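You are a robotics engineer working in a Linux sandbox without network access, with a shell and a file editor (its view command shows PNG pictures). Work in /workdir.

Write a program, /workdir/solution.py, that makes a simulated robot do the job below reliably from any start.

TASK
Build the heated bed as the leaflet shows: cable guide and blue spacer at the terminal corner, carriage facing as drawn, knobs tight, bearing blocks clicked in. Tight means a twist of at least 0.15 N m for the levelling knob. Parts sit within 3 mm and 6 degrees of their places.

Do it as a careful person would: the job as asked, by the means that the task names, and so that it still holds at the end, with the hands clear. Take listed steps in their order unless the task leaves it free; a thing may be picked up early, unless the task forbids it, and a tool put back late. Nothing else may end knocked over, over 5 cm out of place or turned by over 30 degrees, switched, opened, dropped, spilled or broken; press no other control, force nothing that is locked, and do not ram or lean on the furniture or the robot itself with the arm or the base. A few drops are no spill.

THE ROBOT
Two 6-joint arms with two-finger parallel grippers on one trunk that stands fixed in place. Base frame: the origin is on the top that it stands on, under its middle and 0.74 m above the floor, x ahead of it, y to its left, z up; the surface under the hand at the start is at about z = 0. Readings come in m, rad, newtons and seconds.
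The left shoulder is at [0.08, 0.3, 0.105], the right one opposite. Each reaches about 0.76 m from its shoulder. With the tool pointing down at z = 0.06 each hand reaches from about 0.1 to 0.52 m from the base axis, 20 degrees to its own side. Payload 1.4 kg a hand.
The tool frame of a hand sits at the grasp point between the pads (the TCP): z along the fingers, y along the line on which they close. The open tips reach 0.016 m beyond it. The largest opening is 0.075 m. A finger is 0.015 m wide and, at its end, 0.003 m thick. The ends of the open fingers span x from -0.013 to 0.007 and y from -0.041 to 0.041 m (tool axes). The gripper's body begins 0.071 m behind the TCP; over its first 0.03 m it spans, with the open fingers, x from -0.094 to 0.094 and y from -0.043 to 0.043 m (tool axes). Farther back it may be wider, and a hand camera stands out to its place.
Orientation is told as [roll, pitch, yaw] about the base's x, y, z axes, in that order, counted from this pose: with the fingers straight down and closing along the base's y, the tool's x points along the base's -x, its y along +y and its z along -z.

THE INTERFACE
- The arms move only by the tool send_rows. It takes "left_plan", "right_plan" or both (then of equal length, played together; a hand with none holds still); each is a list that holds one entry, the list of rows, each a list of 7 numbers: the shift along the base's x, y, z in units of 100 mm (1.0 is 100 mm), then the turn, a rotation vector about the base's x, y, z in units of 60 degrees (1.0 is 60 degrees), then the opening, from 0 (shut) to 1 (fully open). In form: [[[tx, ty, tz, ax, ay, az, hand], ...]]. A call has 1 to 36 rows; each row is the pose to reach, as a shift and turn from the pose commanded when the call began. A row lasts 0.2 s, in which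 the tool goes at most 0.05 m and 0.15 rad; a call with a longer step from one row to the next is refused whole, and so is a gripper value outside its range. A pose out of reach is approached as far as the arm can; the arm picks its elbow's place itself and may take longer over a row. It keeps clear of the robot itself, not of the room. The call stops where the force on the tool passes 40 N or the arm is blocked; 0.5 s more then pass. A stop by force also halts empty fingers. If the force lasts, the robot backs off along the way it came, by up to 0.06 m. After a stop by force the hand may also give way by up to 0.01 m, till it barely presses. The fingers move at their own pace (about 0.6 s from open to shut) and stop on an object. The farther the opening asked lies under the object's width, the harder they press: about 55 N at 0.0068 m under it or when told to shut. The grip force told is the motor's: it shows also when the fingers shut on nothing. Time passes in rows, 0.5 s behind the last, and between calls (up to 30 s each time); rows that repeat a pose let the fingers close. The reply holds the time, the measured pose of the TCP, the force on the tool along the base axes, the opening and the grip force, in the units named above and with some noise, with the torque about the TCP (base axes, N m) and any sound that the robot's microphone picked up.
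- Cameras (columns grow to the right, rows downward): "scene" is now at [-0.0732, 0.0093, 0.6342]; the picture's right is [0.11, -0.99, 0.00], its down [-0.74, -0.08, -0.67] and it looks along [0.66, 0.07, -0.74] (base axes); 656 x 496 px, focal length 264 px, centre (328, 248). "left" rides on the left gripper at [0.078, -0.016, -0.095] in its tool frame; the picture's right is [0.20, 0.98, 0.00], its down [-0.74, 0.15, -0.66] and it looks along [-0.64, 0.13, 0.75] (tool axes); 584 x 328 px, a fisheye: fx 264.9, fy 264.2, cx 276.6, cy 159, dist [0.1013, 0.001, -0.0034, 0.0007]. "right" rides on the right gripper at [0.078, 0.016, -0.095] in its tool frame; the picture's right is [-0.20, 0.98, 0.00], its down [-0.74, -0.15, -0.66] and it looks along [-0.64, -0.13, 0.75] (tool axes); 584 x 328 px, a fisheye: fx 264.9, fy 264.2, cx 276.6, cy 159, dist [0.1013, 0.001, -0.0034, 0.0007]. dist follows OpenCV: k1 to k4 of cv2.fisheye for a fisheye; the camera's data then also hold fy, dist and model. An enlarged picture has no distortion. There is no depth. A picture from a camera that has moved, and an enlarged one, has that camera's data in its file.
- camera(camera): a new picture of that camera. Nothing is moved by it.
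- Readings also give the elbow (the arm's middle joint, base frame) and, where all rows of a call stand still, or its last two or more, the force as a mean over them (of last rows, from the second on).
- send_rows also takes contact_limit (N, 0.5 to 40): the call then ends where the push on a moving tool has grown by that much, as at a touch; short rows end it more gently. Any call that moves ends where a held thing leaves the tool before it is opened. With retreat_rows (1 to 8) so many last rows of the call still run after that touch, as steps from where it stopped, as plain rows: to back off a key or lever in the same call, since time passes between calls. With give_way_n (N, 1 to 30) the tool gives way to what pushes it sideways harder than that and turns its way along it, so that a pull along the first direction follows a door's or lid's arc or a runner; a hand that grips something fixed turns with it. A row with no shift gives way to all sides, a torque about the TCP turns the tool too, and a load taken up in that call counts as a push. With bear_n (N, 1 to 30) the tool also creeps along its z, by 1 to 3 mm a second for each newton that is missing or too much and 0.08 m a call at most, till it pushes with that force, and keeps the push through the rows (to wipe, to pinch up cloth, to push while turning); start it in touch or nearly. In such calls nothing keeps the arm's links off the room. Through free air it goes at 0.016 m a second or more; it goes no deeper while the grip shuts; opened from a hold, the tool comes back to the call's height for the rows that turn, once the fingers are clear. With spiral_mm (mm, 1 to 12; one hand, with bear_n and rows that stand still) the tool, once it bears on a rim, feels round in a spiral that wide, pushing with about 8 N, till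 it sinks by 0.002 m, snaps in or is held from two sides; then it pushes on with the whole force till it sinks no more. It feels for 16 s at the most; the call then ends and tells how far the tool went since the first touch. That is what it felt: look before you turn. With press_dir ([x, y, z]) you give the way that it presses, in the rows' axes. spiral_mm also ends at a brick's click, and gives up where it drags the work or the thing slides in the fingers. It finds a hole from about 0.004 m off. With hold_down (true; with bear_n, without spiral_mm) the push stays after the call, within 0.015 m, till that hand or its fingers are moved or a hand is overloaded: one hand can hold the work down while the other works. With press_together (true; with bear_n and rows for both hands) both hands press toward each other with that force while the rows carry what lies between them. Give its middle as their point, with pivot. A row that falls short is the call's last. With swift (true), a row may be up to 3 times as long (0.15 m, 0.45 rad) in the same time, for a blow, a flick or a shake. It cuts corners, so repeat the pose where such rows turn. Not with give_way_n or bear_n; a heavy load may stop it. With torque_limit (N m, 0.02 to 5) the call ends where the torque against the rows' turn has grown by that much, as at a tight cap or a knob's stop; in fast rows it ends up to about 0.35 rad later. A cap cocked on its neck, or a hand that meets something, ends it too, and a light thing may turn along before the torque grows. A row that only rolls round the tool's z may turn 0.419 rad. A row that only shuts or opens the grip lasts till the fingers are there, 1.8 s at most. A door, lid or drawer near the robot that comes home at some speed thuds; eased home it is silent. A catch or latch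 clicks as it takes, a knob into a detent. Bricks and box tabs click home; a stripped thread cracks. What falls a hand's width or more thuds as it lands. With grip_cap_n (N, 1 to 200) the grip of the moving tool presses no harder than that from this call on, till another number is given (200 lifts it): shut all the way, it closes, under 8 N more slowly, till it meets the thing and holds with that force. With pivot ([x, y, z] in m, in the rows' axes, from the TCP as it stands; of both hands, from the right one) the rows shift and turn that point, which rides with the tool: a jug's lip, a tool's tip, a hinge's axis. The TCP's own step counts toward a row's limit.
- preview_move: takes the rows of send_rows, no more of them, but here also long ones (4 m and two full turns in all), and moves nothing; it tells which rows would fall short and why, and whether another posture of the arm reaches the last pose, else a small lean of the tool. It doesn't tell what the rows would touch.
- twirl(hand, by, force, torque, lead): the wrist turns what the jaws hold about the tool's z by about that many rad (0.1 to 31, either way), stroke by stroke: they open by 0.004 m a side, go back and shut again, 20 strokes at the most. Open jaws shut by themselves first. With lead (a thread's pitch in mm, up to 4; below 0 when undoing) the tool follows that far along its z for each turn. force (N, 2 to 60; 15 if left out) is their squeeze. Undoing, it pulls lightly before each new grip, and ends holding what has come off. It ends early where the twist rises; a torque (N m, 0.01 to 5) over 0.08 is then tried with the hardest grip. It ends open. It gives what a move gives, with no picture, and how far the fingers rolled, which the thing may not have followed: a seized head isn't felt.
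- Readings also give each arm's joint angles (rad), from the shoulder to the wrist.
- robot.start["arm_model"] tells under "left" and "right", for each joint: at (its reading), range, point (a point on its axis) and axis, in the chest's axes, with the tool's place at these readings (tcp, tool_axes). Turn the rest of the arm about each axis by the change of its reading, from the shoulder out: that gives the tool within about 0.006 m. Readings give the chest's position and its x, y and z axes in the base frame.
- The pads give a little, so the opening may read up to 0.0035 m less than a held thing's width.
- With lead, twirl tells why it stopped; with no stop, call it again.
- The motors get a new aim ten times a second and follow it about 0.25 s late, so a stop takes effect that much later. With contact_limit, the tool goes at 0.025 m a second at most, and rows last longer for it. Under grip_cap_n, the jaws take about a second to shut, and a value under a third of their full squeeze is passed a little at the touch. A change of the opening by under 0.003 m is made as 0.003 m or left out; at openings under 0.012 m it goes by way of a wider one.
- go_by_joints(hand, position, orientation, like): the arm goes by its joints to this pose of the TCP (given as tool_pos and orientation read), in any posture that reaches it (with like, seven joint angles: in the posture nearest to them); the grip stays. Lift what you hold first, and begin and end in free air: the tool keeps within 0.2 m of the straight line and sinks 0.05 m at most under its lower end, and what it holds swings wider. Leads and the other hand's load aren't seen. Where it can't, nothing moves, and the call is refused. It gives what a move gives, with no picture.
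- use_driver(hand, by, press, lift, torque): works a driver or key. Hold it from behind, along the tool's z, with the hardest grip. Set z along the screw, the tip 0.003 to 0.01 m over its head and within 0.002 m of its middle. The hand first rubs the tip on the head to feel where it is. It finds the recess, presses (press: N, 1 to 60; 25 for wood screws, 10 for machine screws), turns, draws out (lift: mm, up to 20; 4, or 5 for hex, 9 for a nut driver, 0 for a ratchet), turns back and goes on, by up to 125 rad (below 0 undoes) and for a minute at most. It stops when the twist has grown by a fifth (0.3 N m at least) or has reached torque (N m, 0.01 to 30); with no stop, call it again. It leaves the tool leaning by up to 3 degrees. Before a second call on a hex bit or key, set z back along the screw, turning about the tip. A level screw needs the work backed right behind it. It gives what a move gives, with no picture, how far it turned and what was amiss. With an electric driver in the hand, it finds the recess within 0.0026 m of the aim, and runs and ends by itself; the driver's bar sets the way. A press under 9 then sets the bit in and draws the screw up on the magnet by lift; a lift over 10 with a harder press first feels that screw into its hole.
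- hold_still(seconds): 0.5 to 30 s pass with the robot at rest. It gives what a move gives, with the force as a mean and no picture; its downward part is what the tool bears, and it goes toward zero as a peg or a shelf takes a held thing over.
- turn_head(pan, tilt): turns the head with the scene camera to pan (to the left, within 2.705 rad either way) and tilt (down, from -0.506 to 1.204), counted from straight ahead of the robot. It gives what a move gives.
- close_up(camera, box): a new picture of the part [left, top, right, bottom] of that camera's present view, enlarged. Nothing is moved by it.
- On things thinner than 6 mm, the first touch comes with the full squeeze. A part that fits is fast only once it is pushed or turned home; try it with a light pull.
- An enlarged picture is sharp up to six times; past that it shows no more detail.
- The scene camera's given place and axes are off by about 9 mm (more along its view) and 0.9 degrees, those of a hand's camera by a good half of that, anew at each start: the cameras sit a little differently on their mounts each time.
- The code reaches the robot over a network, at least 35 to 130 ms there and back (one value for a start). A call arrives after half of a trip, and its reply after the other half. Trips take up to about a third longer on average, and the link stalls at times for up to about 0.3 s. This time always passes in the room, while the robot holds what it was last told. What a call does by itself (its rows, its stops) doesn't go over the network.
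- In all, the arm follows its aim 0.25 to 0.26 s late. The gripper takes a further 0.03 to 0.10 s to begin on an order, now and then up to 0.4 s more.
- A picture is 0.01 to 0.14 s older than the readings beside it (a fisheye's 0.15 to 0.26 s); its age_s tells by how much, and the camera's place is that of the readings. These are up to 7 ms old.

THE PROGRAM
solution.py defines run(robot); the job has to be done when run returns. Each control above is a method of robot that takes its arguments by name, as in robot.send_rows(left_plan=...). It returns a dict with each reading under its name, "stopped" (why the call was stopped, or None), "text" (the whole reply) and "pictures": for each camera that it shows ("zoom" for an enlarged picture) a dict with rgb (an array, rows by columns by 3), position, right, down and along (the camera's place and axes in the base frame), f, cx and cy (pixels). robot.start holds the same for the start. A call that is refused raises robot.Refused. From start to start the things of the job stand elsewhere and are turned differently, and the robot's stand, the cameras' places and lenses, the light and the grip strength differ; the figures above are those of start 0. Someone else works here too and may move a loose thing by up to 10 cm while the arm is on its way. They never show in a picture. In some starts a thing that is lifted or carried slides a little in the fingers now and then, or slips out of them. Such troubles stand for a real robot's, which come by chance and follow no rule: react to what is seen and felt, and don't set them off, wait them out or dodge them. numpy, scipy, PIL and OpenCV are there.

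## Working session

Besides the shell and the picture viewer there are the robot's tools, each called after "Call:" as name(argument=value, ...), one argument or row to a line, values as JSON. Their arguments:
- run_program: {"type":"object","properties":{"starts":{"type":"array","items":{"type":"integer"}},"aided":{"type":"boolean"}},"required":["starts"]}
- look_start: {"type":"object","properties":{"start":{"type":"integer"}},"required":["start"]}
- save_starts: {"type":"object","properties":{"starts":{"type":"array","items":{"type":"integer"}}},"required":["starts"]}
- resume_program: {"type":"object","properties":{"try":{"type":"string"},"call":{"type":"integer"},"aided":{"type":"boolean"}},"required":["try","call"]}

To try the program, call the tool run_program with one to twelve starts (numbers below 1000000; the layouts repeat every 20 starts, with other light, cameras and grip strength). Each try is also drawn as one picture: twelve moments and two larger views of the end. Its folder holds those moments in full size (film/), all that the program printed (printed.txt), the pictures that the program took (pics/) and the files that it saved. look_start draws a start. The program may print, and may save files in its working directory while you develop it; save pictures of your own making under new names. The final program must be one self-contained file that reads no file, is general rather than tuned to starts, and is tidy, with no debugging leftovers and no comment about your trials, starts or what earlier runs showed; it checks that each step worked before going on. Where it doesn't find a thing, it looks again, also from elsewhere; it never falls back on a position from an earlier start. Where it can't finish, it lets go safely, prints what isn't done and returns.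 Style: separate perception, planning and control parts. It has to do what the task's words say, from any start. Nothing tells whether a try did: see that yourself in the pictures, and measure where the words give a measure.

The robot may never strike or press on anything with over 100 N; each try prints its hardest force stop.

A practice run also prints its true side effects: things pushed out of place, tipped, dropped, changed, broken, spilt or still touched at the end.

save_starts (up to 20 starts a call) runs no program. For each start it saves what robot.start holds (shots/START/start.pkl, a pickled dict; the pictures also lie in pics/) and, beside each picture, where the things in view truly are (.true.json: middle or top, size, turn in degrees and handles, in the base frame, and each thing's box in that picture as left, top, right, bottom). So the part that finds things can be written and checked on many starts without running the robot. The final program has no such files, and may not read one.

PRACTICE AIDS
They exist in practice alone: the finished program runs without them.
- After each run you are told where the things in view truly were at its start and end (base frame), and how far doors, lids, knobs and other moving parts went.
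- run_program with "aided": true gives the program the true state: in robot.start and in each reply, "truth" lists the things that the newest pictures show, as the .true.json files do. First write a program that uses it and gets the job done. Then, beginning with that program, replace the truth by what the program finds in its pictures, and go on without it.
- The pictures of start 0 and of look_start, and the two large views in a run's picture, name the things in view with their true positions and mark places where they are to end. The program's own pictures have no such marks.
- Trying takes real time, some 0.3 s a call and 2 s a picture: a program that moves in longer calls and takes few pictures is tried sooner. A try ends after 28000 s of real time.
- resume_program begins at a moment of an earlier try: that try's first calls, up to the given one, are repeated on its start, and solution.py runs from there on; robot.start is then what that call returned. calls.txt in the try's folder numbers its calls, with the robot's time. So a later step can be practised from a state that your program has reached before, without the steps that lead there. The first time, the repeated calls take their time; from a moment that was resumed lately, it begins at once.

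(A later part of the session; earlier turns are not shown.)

```bash
cd /workdir && sed -n '236,282p;660,714p' runs/039_start0/log.txt | sed -e 's/  */ /g' | cut -c1-250
```

```text
 .580 t619.2 l n15 lag[-0.4 -0.9 0.9 -0.4 0. -1.8] at[271.8 161.1 47.9] y-134.6 F[ 1.8 -2.8 0.6] w37.2/55 Tz0.06 {'swift': True, 'torque_limit': 0.2} 
 .581 t620.2 l n1 lag[-0.5 -1. 0.9 -0.4 0.1 -1.3] at[271.8 160.4 47.8] y-135.1 F[ 1.3 -1.7 0.1] w54.2/0 Tz0.05 
 .582 t623.0 l n11 lag[-0.6 -0.5 0.5 0.6 -0.2 -0.9] at[267.5 152.6 48. ] y74.8 F[ 1. -0.4 0.2] w54.2/0 Tz-0.04 {'swift': True} 
 fit knob ['d086'] [267.0 156.8 26.1 | 0.0 0.0] -> [266.7 156.8 25.4 | -0.2 0.8] 0.92 201 [0.02 0.06 0.06]
 fit knob ['d087'] [267.0 156.8 26.1 | 10.0 0.0] -> [266.7 156.8 25.4 | -0.3 0.8] 0.91 200 [0.02 0.06 0.06]
 fit knob ['d088'] [267.0 156.8 26.1 | 20.0 0.0] -> [266.7 156.8 25.4 | 29.7 0.8] 0.92 202 [0.04 0.05 0.06]
stroke 9 [266.72 156.82 25.38] [-0.64 1.29 -1.02 0.75 0.56 0.01] [('hea', [0.335, 0.084, 0.017], -97.0, 0), ('lev', [0.261, 0.179, 0.033], -90.0, 0), ('lev', [0.43, 0.157, 0.032], -179.0, 0)]
 .585 t624.6 l n1 lag[-0.5 -0.4 0.4 0.4 -0.1 -0.9] at[268. 153.3 48.1] y75.1 F[ 2.8 -2.3 1.1] w37.2/55 Tz-0.03 {'grip_cap_n': 200} 
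 .586 t630.3 l n15 lag[-0.3 -0.9 0.9 -0.5 0.2 -1.5] at[271.9 160.8 47.3] y-134.8 F[-2. 0.3 0.1] w37.1/55 Tz0.09 {'swift': True, 'torque_limit': 0.2} 
 .587 t631.2 l n1 lag[-0.4 -0.7 0.7 -0.3 0.1 -1.5] at[270.8 161.4 46.6] y-134.9 F[ 1.3 -1.8 0. ] w54.0/0 Tz0.07 
 .588 t634.0 l n11 lag[-0.5 -0.5 0.3 0.6 -0.1 -0.7] at[266.7 152.8 46.8] y74.8 F[ 2.4 -1.9 0.4] w54.0/0 Tz-0.02 {'swift': True} 
 fit knob ['d089'] [266.7 156.8 25.4 | 0.0 0.0] -> [267.2 157.1 24.9 | -0.4 0.8] 0.90 200 [0.02 0.06 0.06]
 fit knob ['d090'] [266.7 156.8 25.4 | 10.0 0.0] -> [267.2 157.1 24.9 | -0.4 0.8] 0.90 200 [0.02 0.06 0.06]
 fit knob ['d091'] [266.7 156.8 25.4 | 20.0 0.0] -> [267.2 157.1 24.9 | 29.6 0.8] 0.92 203 [0.04 0.05 0.06]
stroke 10 [267.22 157.11 24.87] [ 0.41 1.56 -0.45 0.81 0.51 0.01] [('hea', [0.335, 0.084, 0.017], -97.0, 0), ('lev', [0.261, 0.179, 0.033], 60.0, 0), ('lev', [0.43, 0.157, 0.032], -179.0, 0)]
 .591 t636.1 l n1 lag[-0.6 -0.5 0.3 0.6 -0.1 -0.8] at[267.9 153.3 46.7] y75.1 F[ 2.4 -1.9 0.7] w37.1/55 Tz-0.05 {'grip_cap_n': 200} 
 .592 t639.2 l n15 lag[0. 0. 0. 0. 0. 0.] at[265.1 158.2 46.5] y-5.8 F[ 0.2 -0.1 -0.4] w37.1/55 Tz-0.07 {'swift': True, 'torque_limit': 0.2} stopped in row 7 (left hand): the torque grew by the amount asked; the commanded pose is n 
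TROUBLE tighten the left hand's move was refused: row 1 steps farther than a row can; nothing moved
CHECKPOINT trouble 592 calls 592 time 639.20 real 463
 .593 t640.0 l n1 lag[-0.2 -0.1 0.1 -0.4 -0. -1.1] at[265.1 158.1 46.5] y-5.9 F[ 1.4 -0.6 0.3] w37.1/54 Tz0.01 
 .594 t641.3 l n1 lag[-0.2 -0.1 0.1 -0.4 -0. -1.1] at[265.1 158.1 46.5] y-5.9 F[ 1.4 -0.3 0.5] w43.1/0 Tz-0.02 
 .595 t642.5 l n3 lag[-0.3 -0.8 -0.2 0.5 0.1 -1.2] at[267.3 157.6 96.6] y-6.1 F[-2.4 0.5 -3.4] w43.1/0 Tz0.04 
 parts d092 []
sweep left 30 172.00 3.76
 .597 t645.8 l n11 lag[-0.6 -0.5 0.3 0.4 0.4 -0.7] at[267. 155.3 82.7] y74.8 F[-1.3 0.9 -1. ] w54.0/0 Tz-0.09 
 .598 t646.8 l n2 lag[-0.4 0.7 0.5 -0.9 -0.4 -0.7] at[268.2 154.8 69.6] y75.0 F[ 0.7 -1. 3.1] w54.0/0 Tz-0.04 
 fit knob ['d093'] [268.8 156.3 27.3 | 0.0 0.0] -> [267.9 157.9 24.1 | 8.3 0.5] 0.98 204 [0.03 0.06 0.08]
 fit knob ['d094'] [268.8 156.3 27.3 | 10.0 0.0] -> [267.9 157.9 24.1 | 8.3 0.5] 0.98 204 [0.03 0.06 0.08]
 fit knob ['d095'] [268.8 156.3 27.3 | 20.0 0.0] -> [267.9 157.9 24.1 | 8.3 0.5] 0.98 204 [0.03 0.06 0.08]
 .601 t648.1 l n1 lag[-0.4 0.8 0.2 -0.6 0.3 -1.3] at[267.1 156.8 45.2] y74.8 F[ 1.2 -0.8 2.4] w54.0/0 Tz-0.04 
stroke 0 [267.93 157.9 24.13] [ 0.42 -0.52 0.09 0.02 0.28 0.15] [('hea', [0.335, 0.084, 0.017], -97.0, 0), ('lev', [0.262, 0.179, 0.032], -21.0, 0), ('lev', [0.43, 0.157, 0.032], -179.0, 0)]
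 .602 t649.6 l n1 lag[-0.3 0.8 0. -0.2 0.3 -1.4] at[268.4 156.5 44.8] y74.9 F[-1.1 -1.1 1.6] w38.1/55 Tz0.05 {'grip_cap_n': 200} 
 .603 t650.6 l n14 lag[0. 0. 0. 0. 0. 0.] at[268.5 156.1 44.9] y67.3 F[ 1.2 -1. 1.1] w38.1/56 Tz-0.18 {'swift': True, 'torque_limit': 0.2} stopped in row 2 (left hand): the torque grew by the amount asked; the commanded pose is n 
 .604 t651.4 l n1 lag[-0. 0.4 -0.6 0. -0. -3.5] at[268.5 156.4 44.9] y62.5 F[-0.6 -0.9 -1.7] w38.1/55 Tz0.28 
 .605 t652.1 l n1 lag[-0.1 0.3 -0.7 -0.1 -0. -4.4] at[268.2 156.9 44.6] y56.0 F[-3.5 0. -1.4] w38.1/55 Tz0.47 
 .606 t652.9 l n1 lag[ 0.1 0.4 -0.7 -0.2 0.1 -5. ] at[268. 157.1 44.7] y49.2 F[-1.5 -1.9 -1.9] w38.1/55 Tz0.50 
 .607 t653.9 l n1 lag[ 0.3 0.5 -0.7 -0.2 0. -5.1] at[268.1 157.8 45. ] y42.1 F[-3.7 0.3 -2.8] w38.1/55 Tz0.48 
 .608 t654.6 l n1 lag[-0.1 -0.2 -0.1 -0.2 -0. -1.4] at[268.4 157.8 45. ] y42.2 F[ 0.6 -0.5 -1.2] w38.1/55 Tz-0.01 
 .609 t655.6 l n1 lag[-0. -0.1 -0.2 -0.1 0. -1.3] at[268.4 158. 45. ] y42.2 F[ 0.3 -0.9 0.1] w54.0/0 Tz0.04 
 .610 t656.6 l n2 lag[ 0.1 -0.3 -0.7 0.6 0.1 -1.1] at[268.8 157.8 71.2] y42.2 F[-0.5 -0.7 -2.9] w54.0/0 Tz0.01 
 fit heated bed ['d096'] [341.9 60.8 0.0 | -97.6 0.0] -> [340.6 62.9 -0.6 | -98.3 0.1] 0.99 176 [0.22 0.09 0.25]
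 fit heated bed ['d097', 'd098'] [340.6 62.9 -0.6 | -98.3 0.1] -> [340.6 62.5 -0.6 | -98.2 0.2] 0.98 297 [0.06 0.05 0.17]
 fit knob ['d099'] [268.7 158.7 27.1 | -98.2 0.2] -> [268.8 158.8 25.1 | -84.1 0.6] 0.99 210 [0.04 0.05 0.07]
 fit knob ['d100'] [268.7 158.7 27.1 | -88.2 0.2] -> [268.8 158.8 25.1 | -84.1 0.7] 0.99 212 [0.04 0.05 0.07]
 fit knob ['d101'] [268.7 158.7 27.1 | -78.2 0.2] -> [268.8 158.8 25.1 | -84.1 0.7] 0.99 212 [0.04 0.05 0.07]
 seat knob 4 [-0.11 0.11 0.21 -0.37 -0.72 14.1 ] 0.99
CHECKPOINT knob 4 calls 613 time 656.60 real 486
 fit knob ['d219'] [407.6 -35.2 27.6 | 20.0 0.0] -> [406.6 -34.4 27.1 | 15.6 0.8] 0.95 221 [0.04 0.05 0.06]
 .922 t1020.6 l n1 lag[ 0.3 0.2 0.2 -1.6 -0.8 -1.7] at[408.7 -35.2 48.6] y60.3 F[-6.3 5.4 -2.7] w54.2/0 Tz0.07 
 .923 t1021.4 l n1 lag[ 0.3 0.3 0.1 -0. -0.8 -1.8] at[407.8 -35.7 48.8] y60.2 F[ 2.9 -0.3 1.2] w54.2/0 Tz0.04 
 .924 t1022.2 l n1 lag[ 0.3 0.3 0.2 -0.2 -0.8 -1.7] at[406.4 -35.7 49. ] y60.0 F[ 1. -1.6 -0.2] w54.2/0 Tz0.09 
stroke 10 [406.63 -34.42 27.08] [-0.63 -0.26 -0.72 0.02 0.08 -0.04] [('hea', [0.329, 0.083, 0.017], -98.0, 0), ('lev', [0.402, -0.014, 0.033], 76.0, 0), ('lev', [0.257, 0.179, 0.032], -54.0, 0), ('lev', [0.426, 0.155, 0.032], -180.0, 0), ('lev', [0.2
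 .925 t1023.6 l n1 lag[ 0.2 0.2 0.4 0.1 -0.9 -1.7] at[406.8 -37.2 49. ] y59.9 F[ 2. -1.1 0.8] w37.2/55 Tz0.04 {'grip_cap_n': 200} 
 .926 t1026.6 l n14 lag[0. 0. 0. 0. 0. 0.] at[406.8 -35. 49.3] y-20.5 F[ 0.6 -0.6 0.2] w37.2/55 Tz-0.10 {'swift': True, 'torque_limit': 0.2} stopped in row 6 (left hand): the torque grew by the amount asked; the commanded pose is n 
TROUBLE tighten the left hand's move was refused: row 1 steps farther than a row can; nothing moved
CHECKPOINT trouble 926 calls 926 time 1026.60 real 979
 .927 t1027.4 l n1 lag[ 0. -0.3 0.7 -0.7 -0. -1.2] at[406.6 -35.1 49.2] y-20.7 F[ 5.7 -6.4 3.1] w37.2/55 Tz0.02 
 .928 t1029.9 l n1 lag[-0. -0.3 0.7 -0.7 -0.2 -1.4] at[406.6 -35.1 49. ] y-20.7 F[ 0.1 0.5 -1.1] w43.3/0 Tz-0.01 
 .929 t1031.2 l n3 lag[ 0.1 0.5 -0.1 0.5 -0.1 -1.2] at[407.7 -36.6 97.1] y-20.8 F[-0.7 -0.9 0.5] w43.3/0 Tz0.04 
 parts d220 [('be', '[503.7 -208.5 0.0 | 165.0 0.0]')]
sweep left 29 172.00 3.44
 .932 t1034.7 l n11 lag[-0.4 -0.3 -1.3 0.6 0.7 -0.8] at[402.2 -36.7 70.1] y59.7 F[ 6.4 -6.2 1.4] w54.2/0 Tz-0.06 
 .933 t1035.8 l n2 lag[-0.3 1.3 -0.9 0.3 0.6 -0.6] at[410.7 -42. 65.4] y59.8 F[ 2.6 -2. 2.2] w54.2/0 Tz-0.03 
 fit knob ['d221'] [408.8 -38.7 27.3 | 0.0 0.0] -> [406.4 -34.6 24.7 | -5.7 0.7] 1.00 220 [0.03 0.06 0.07]
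 fit knob ['d222'] [408.8 -38.7 27.3 | 10.0 0.0] -> [406.4 -34.6 24.7 | 24.3 0.7] 1.00 218 [0.05 0.05 0.07]
 fit knob ['d223'] [408.8 -38.7 27.3 | 20.0 0.0] -> [406.4 -34.6 24.7 | 24.3 0.7] 1.00 219 [0.05 0.05 0.07]
 .937 t1037.1 l n1 lag[-0.4 -1. -1.2 0.4 0.6 -0.5] at[401.4 -32.9 57.1] y59.9 F[ 1.3 -0.9 0.3] w54.2/0 Tz0.00 
 .938 t1037.9 l n1 lag[-0.2 -0.5 -0.7 0.2 0.5 -0.8] at[408.9 -37.2 57.2] y60.3 F[ 5.4 -6.5 1.2] w54.2/0 Tz0.01 
 .939 t1038.7 l n1 lag[ 0.2 1.2 -1.9 1.2 -0.4 -1.1] at[407.2 -36.1 56.5] y59.7 F[-5.1 5.3 -1.1] w54.2/0 Tz0.02 
 .940 t1039.4 l n1 lag[ 0.1 1.2 -0.5 -0.1 -0.4 -0.8] at[406.9 -38.1 45.6] y59.7 F[ 2.9 -2.5 2.4] w54.2/0 Tz-0.07 
 .941 t1040.2 l n1 lag[-0.3 1.3 -1.4 0.8 -0.4 -0.8] at[406. -36.8 44.1] y59.9 F[-4.6 3.5 -2.7] w54.2/0 Tz0.00 
stroke 0 [406.36 -34.61 24.75] [-0.56 0.69 1.78 0.2 0.19 0.11] [('hea', [0.329, 0.083, 0.017], -98.0, 0), ('lev', [0.401, -0.013, 0.032], -6.0, 0), ('lev', [0.257, 0.179, 0.032], -54.0, 0), ('lev', [0.425, 0.155, 0.032], -180.0, 0), ('lev', [0.232, 0
 .942 t1041.2 l n1 lag[-0.3 1. -1.1 0.8 -0.3 -0.9] at[407.1 -37.5 43.6] y60.1 F[-4.9 3.2 -0.4] w38.2/55 Tz0.02 {'grip_cap_n': 200} 
 .943 t1042.1 l n14 lag[0. 0. 0. 0. 0. 0.] at[406.7 -37.8 44.2] y54.7 F[ 3.1 -3. 2.5] w38.2/55 Tz-0.18 {'swift': True, 'torque_limit': 0.2} stopped in row 2 (left hand): the torque grew by the amount asked; the commanded pose is n 
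TROUBLE tighten the left hand's move was refused: row 1 steps farther than a row can; nothing moved
CHECKPOINT trouble 943 calls 943 time 1042.10 real 996
 .944 t1042.9 l n1 lag[-0.1 0.1 -0.6 -0.4 -0. -1.2] at[406.7 -37.8 44. ] y54.6 F[-4.2 3. 0. ] w38.2/55 Tz0.00 
 .945 t1043.9 l n1 lag[-0.1 0.1 -0.7 -0.1 0. -1.4] at[407.8 -38.7 44.2] y54.6 F[ 2. -2.3 1. ] w44.2/0 Tz0.02 
TROUBLE in recovery a pose is out of the arm's reach
sweep left 29 172.00 3.44
 .946 t1045.1 l n1 lag[ 0.3 1.4 -1.1 0.8 0.4 -1.5] at[411.8 -41.1 76.8] y60.8 F[-6.2 6.1 -2. ] w54.2/0 Tz-0.07 
 .947 t1046.0 l n2 lag[ 0.3 1.2 -0.7 -0. 0.4 -1.9] at[409. -39.7 61.3] y60.0 F[-1.8 0.7 0.8] w54.2/0 Tz0.06 
 fit knob ['d224'] [408.8 -38.7 27.3 | 0.0 0.0] -> [407.0 -35.7 25.9 | -11.3 0.7] 0.94 206 [0.02 0.07 0.07]
 fit knob ['d225'] [408.8 -38.7 27.3 | 10.0 0.0] -> [407.0 -35.8 26.0 | 18.7 0.8] 0.94 206 [0.04 0.06 0.07]
 fit knob ['d226'] [408.8 -38.7 27.3 | 20.0 0.0] -> [407.0 -35.8 26.0 | 18.7 0.8] 0.94 206 [0.04 0.06 0.07]
 .950 t1047.3 l n1 lag[ 0.3 -0.8 -1.2 0.1 0.4 -1.8] at[406.3 -37.6 57.2] y59.9 F[ 1.5 -2.8 -1. ] w54.2/0 Tz0.05 
 .951 t1048.1 l n1 lag[ 0.2 -0.4 -1.1 0.3 0.3 -1. ] at[407.4 -38.4 45.5] y59.9 F[ 6.2 -6.6 1. ] w54.2/0 Tz-0.04 
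stroke 0 [407.04 -35.7 25.88] [-1.26 1.2 1.56 0.34 0.43 0.09] [('hea', [0.329, 0.083, 0.017], -98.0, 0), ('lev', [0.401, -0.013, 0.032], -11.0, 0), ('lev', [0.257, 0.179, 0.032], -54.0, 0), ('lev', [0.425, 0.155, 0.032], -180.0, 0), ('lev', [0.232, 0
 .952 t1049.0 l n1 lag[ 0.2 -0.4 -1.1 0.2 0.4 -1. ] at[407.3 -38.3 45.3] y59.9 F[-1. 0.6 0.1] w37.7/55 Tz0.05 {'grip_cap_n': 200} 
 .953 t1050.1 l n14 lag[0. 0. 0. 0. 0. 0.] at[407.3 -38.9 45.1] y56.4 F[ 5. -3.1 1.5] w37.5/55 Tz-0.20 {'swift': True, 'torque_limit': 0.2} stopped in row 2 (left hand): the torque grew by the amount asked; the commanded pose is n 
 .954 t1050.8 l n1 lag[ 0. 0.5 -2.1 0.7 -0. -3.7] at[406.5 -38.2 44.9] y54.7 F[-9.4 6.5 -0.2] w37.5/55 Tz0.39 
 .955 t1051.6 l n1 lag[-0.1 0.6 -2.3 0.7 0. -4.7] at[406.2 -38.2 45.1] y48.2 F[-6.1 3.3 0.5] w37.5/55 Tz0.48 
 .956 t1052.4 l n1 lag[ 0. 0.6 -2.2 0.6 0.3 -4.8] at[405.7 -37.9 44.9] y40.9 F[-8. 4.3 0.1] w37.5/56 Tz0.54 
 .957 t1053.2 l n1 lag[-0.1 -0. -1. 0.2 -0. -1.8] at[406.2 -38.3 45.2] y40.9 F[-1.7 0.5 -0.4] w37.5/55 Tz0.05 
 .958 t1054.1 l n1 lag[-0.1 0.1 -1.1 0.3 0. -1.7] at[405.8 -38. 45.4] y40.9 F[ 2.3 -2.3 0.4] w54.5/0 Tz-0.01 
 .959 t1055.1 l n2 lag[-0.1 1.2 -2.2 1.4 0. -1.7] at[406.2 -37.9 71.5] y40.9 F[-4.8 3.4 -2.8] w54.5/0 Tz0.04 
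 fit heated bed ['d227'] [337.6 58.1 0.0 | -98.7 0.0] -> [342.2 65.8 1.3 | -102.5 0.1] 0.95 233 [0.13 0.08 0.2 ]
 fit heated bed ['d228', 'd229'] [342.2 65.8 1.3 | -102.5 0.1] -> [342.3 65.6 1.5 | -102.6 0.0] 0.99 418 [0.04 0.03 0.06]
 fit knob ['d230'] [406.8 -35.8 28.7 | -102.6 0.0] -> [406.8 -35.7 26.7 | -92.3 0.8] 0.95 217 [0.05 0.04 0.07]
 fit knob ['d231'] [406.8 -35.8 28.7 | -92.6 0.0] -> [406.8 -35.7 26.7 | -92.3 0.8] 0.95 217 [0.05 0.04 0.07]
 fit knob ['d232'] [406.8 -35.8 28.7 | -82.6 0.0] -> [406.8 -35.7 26.7 | -92.3 0.8] 0.95 217 [0.05 0.04 0.07]
 seat knob 2 [-0.1 0.03 0.24 -0.65 -0.46 10.3 ] 0.95
```

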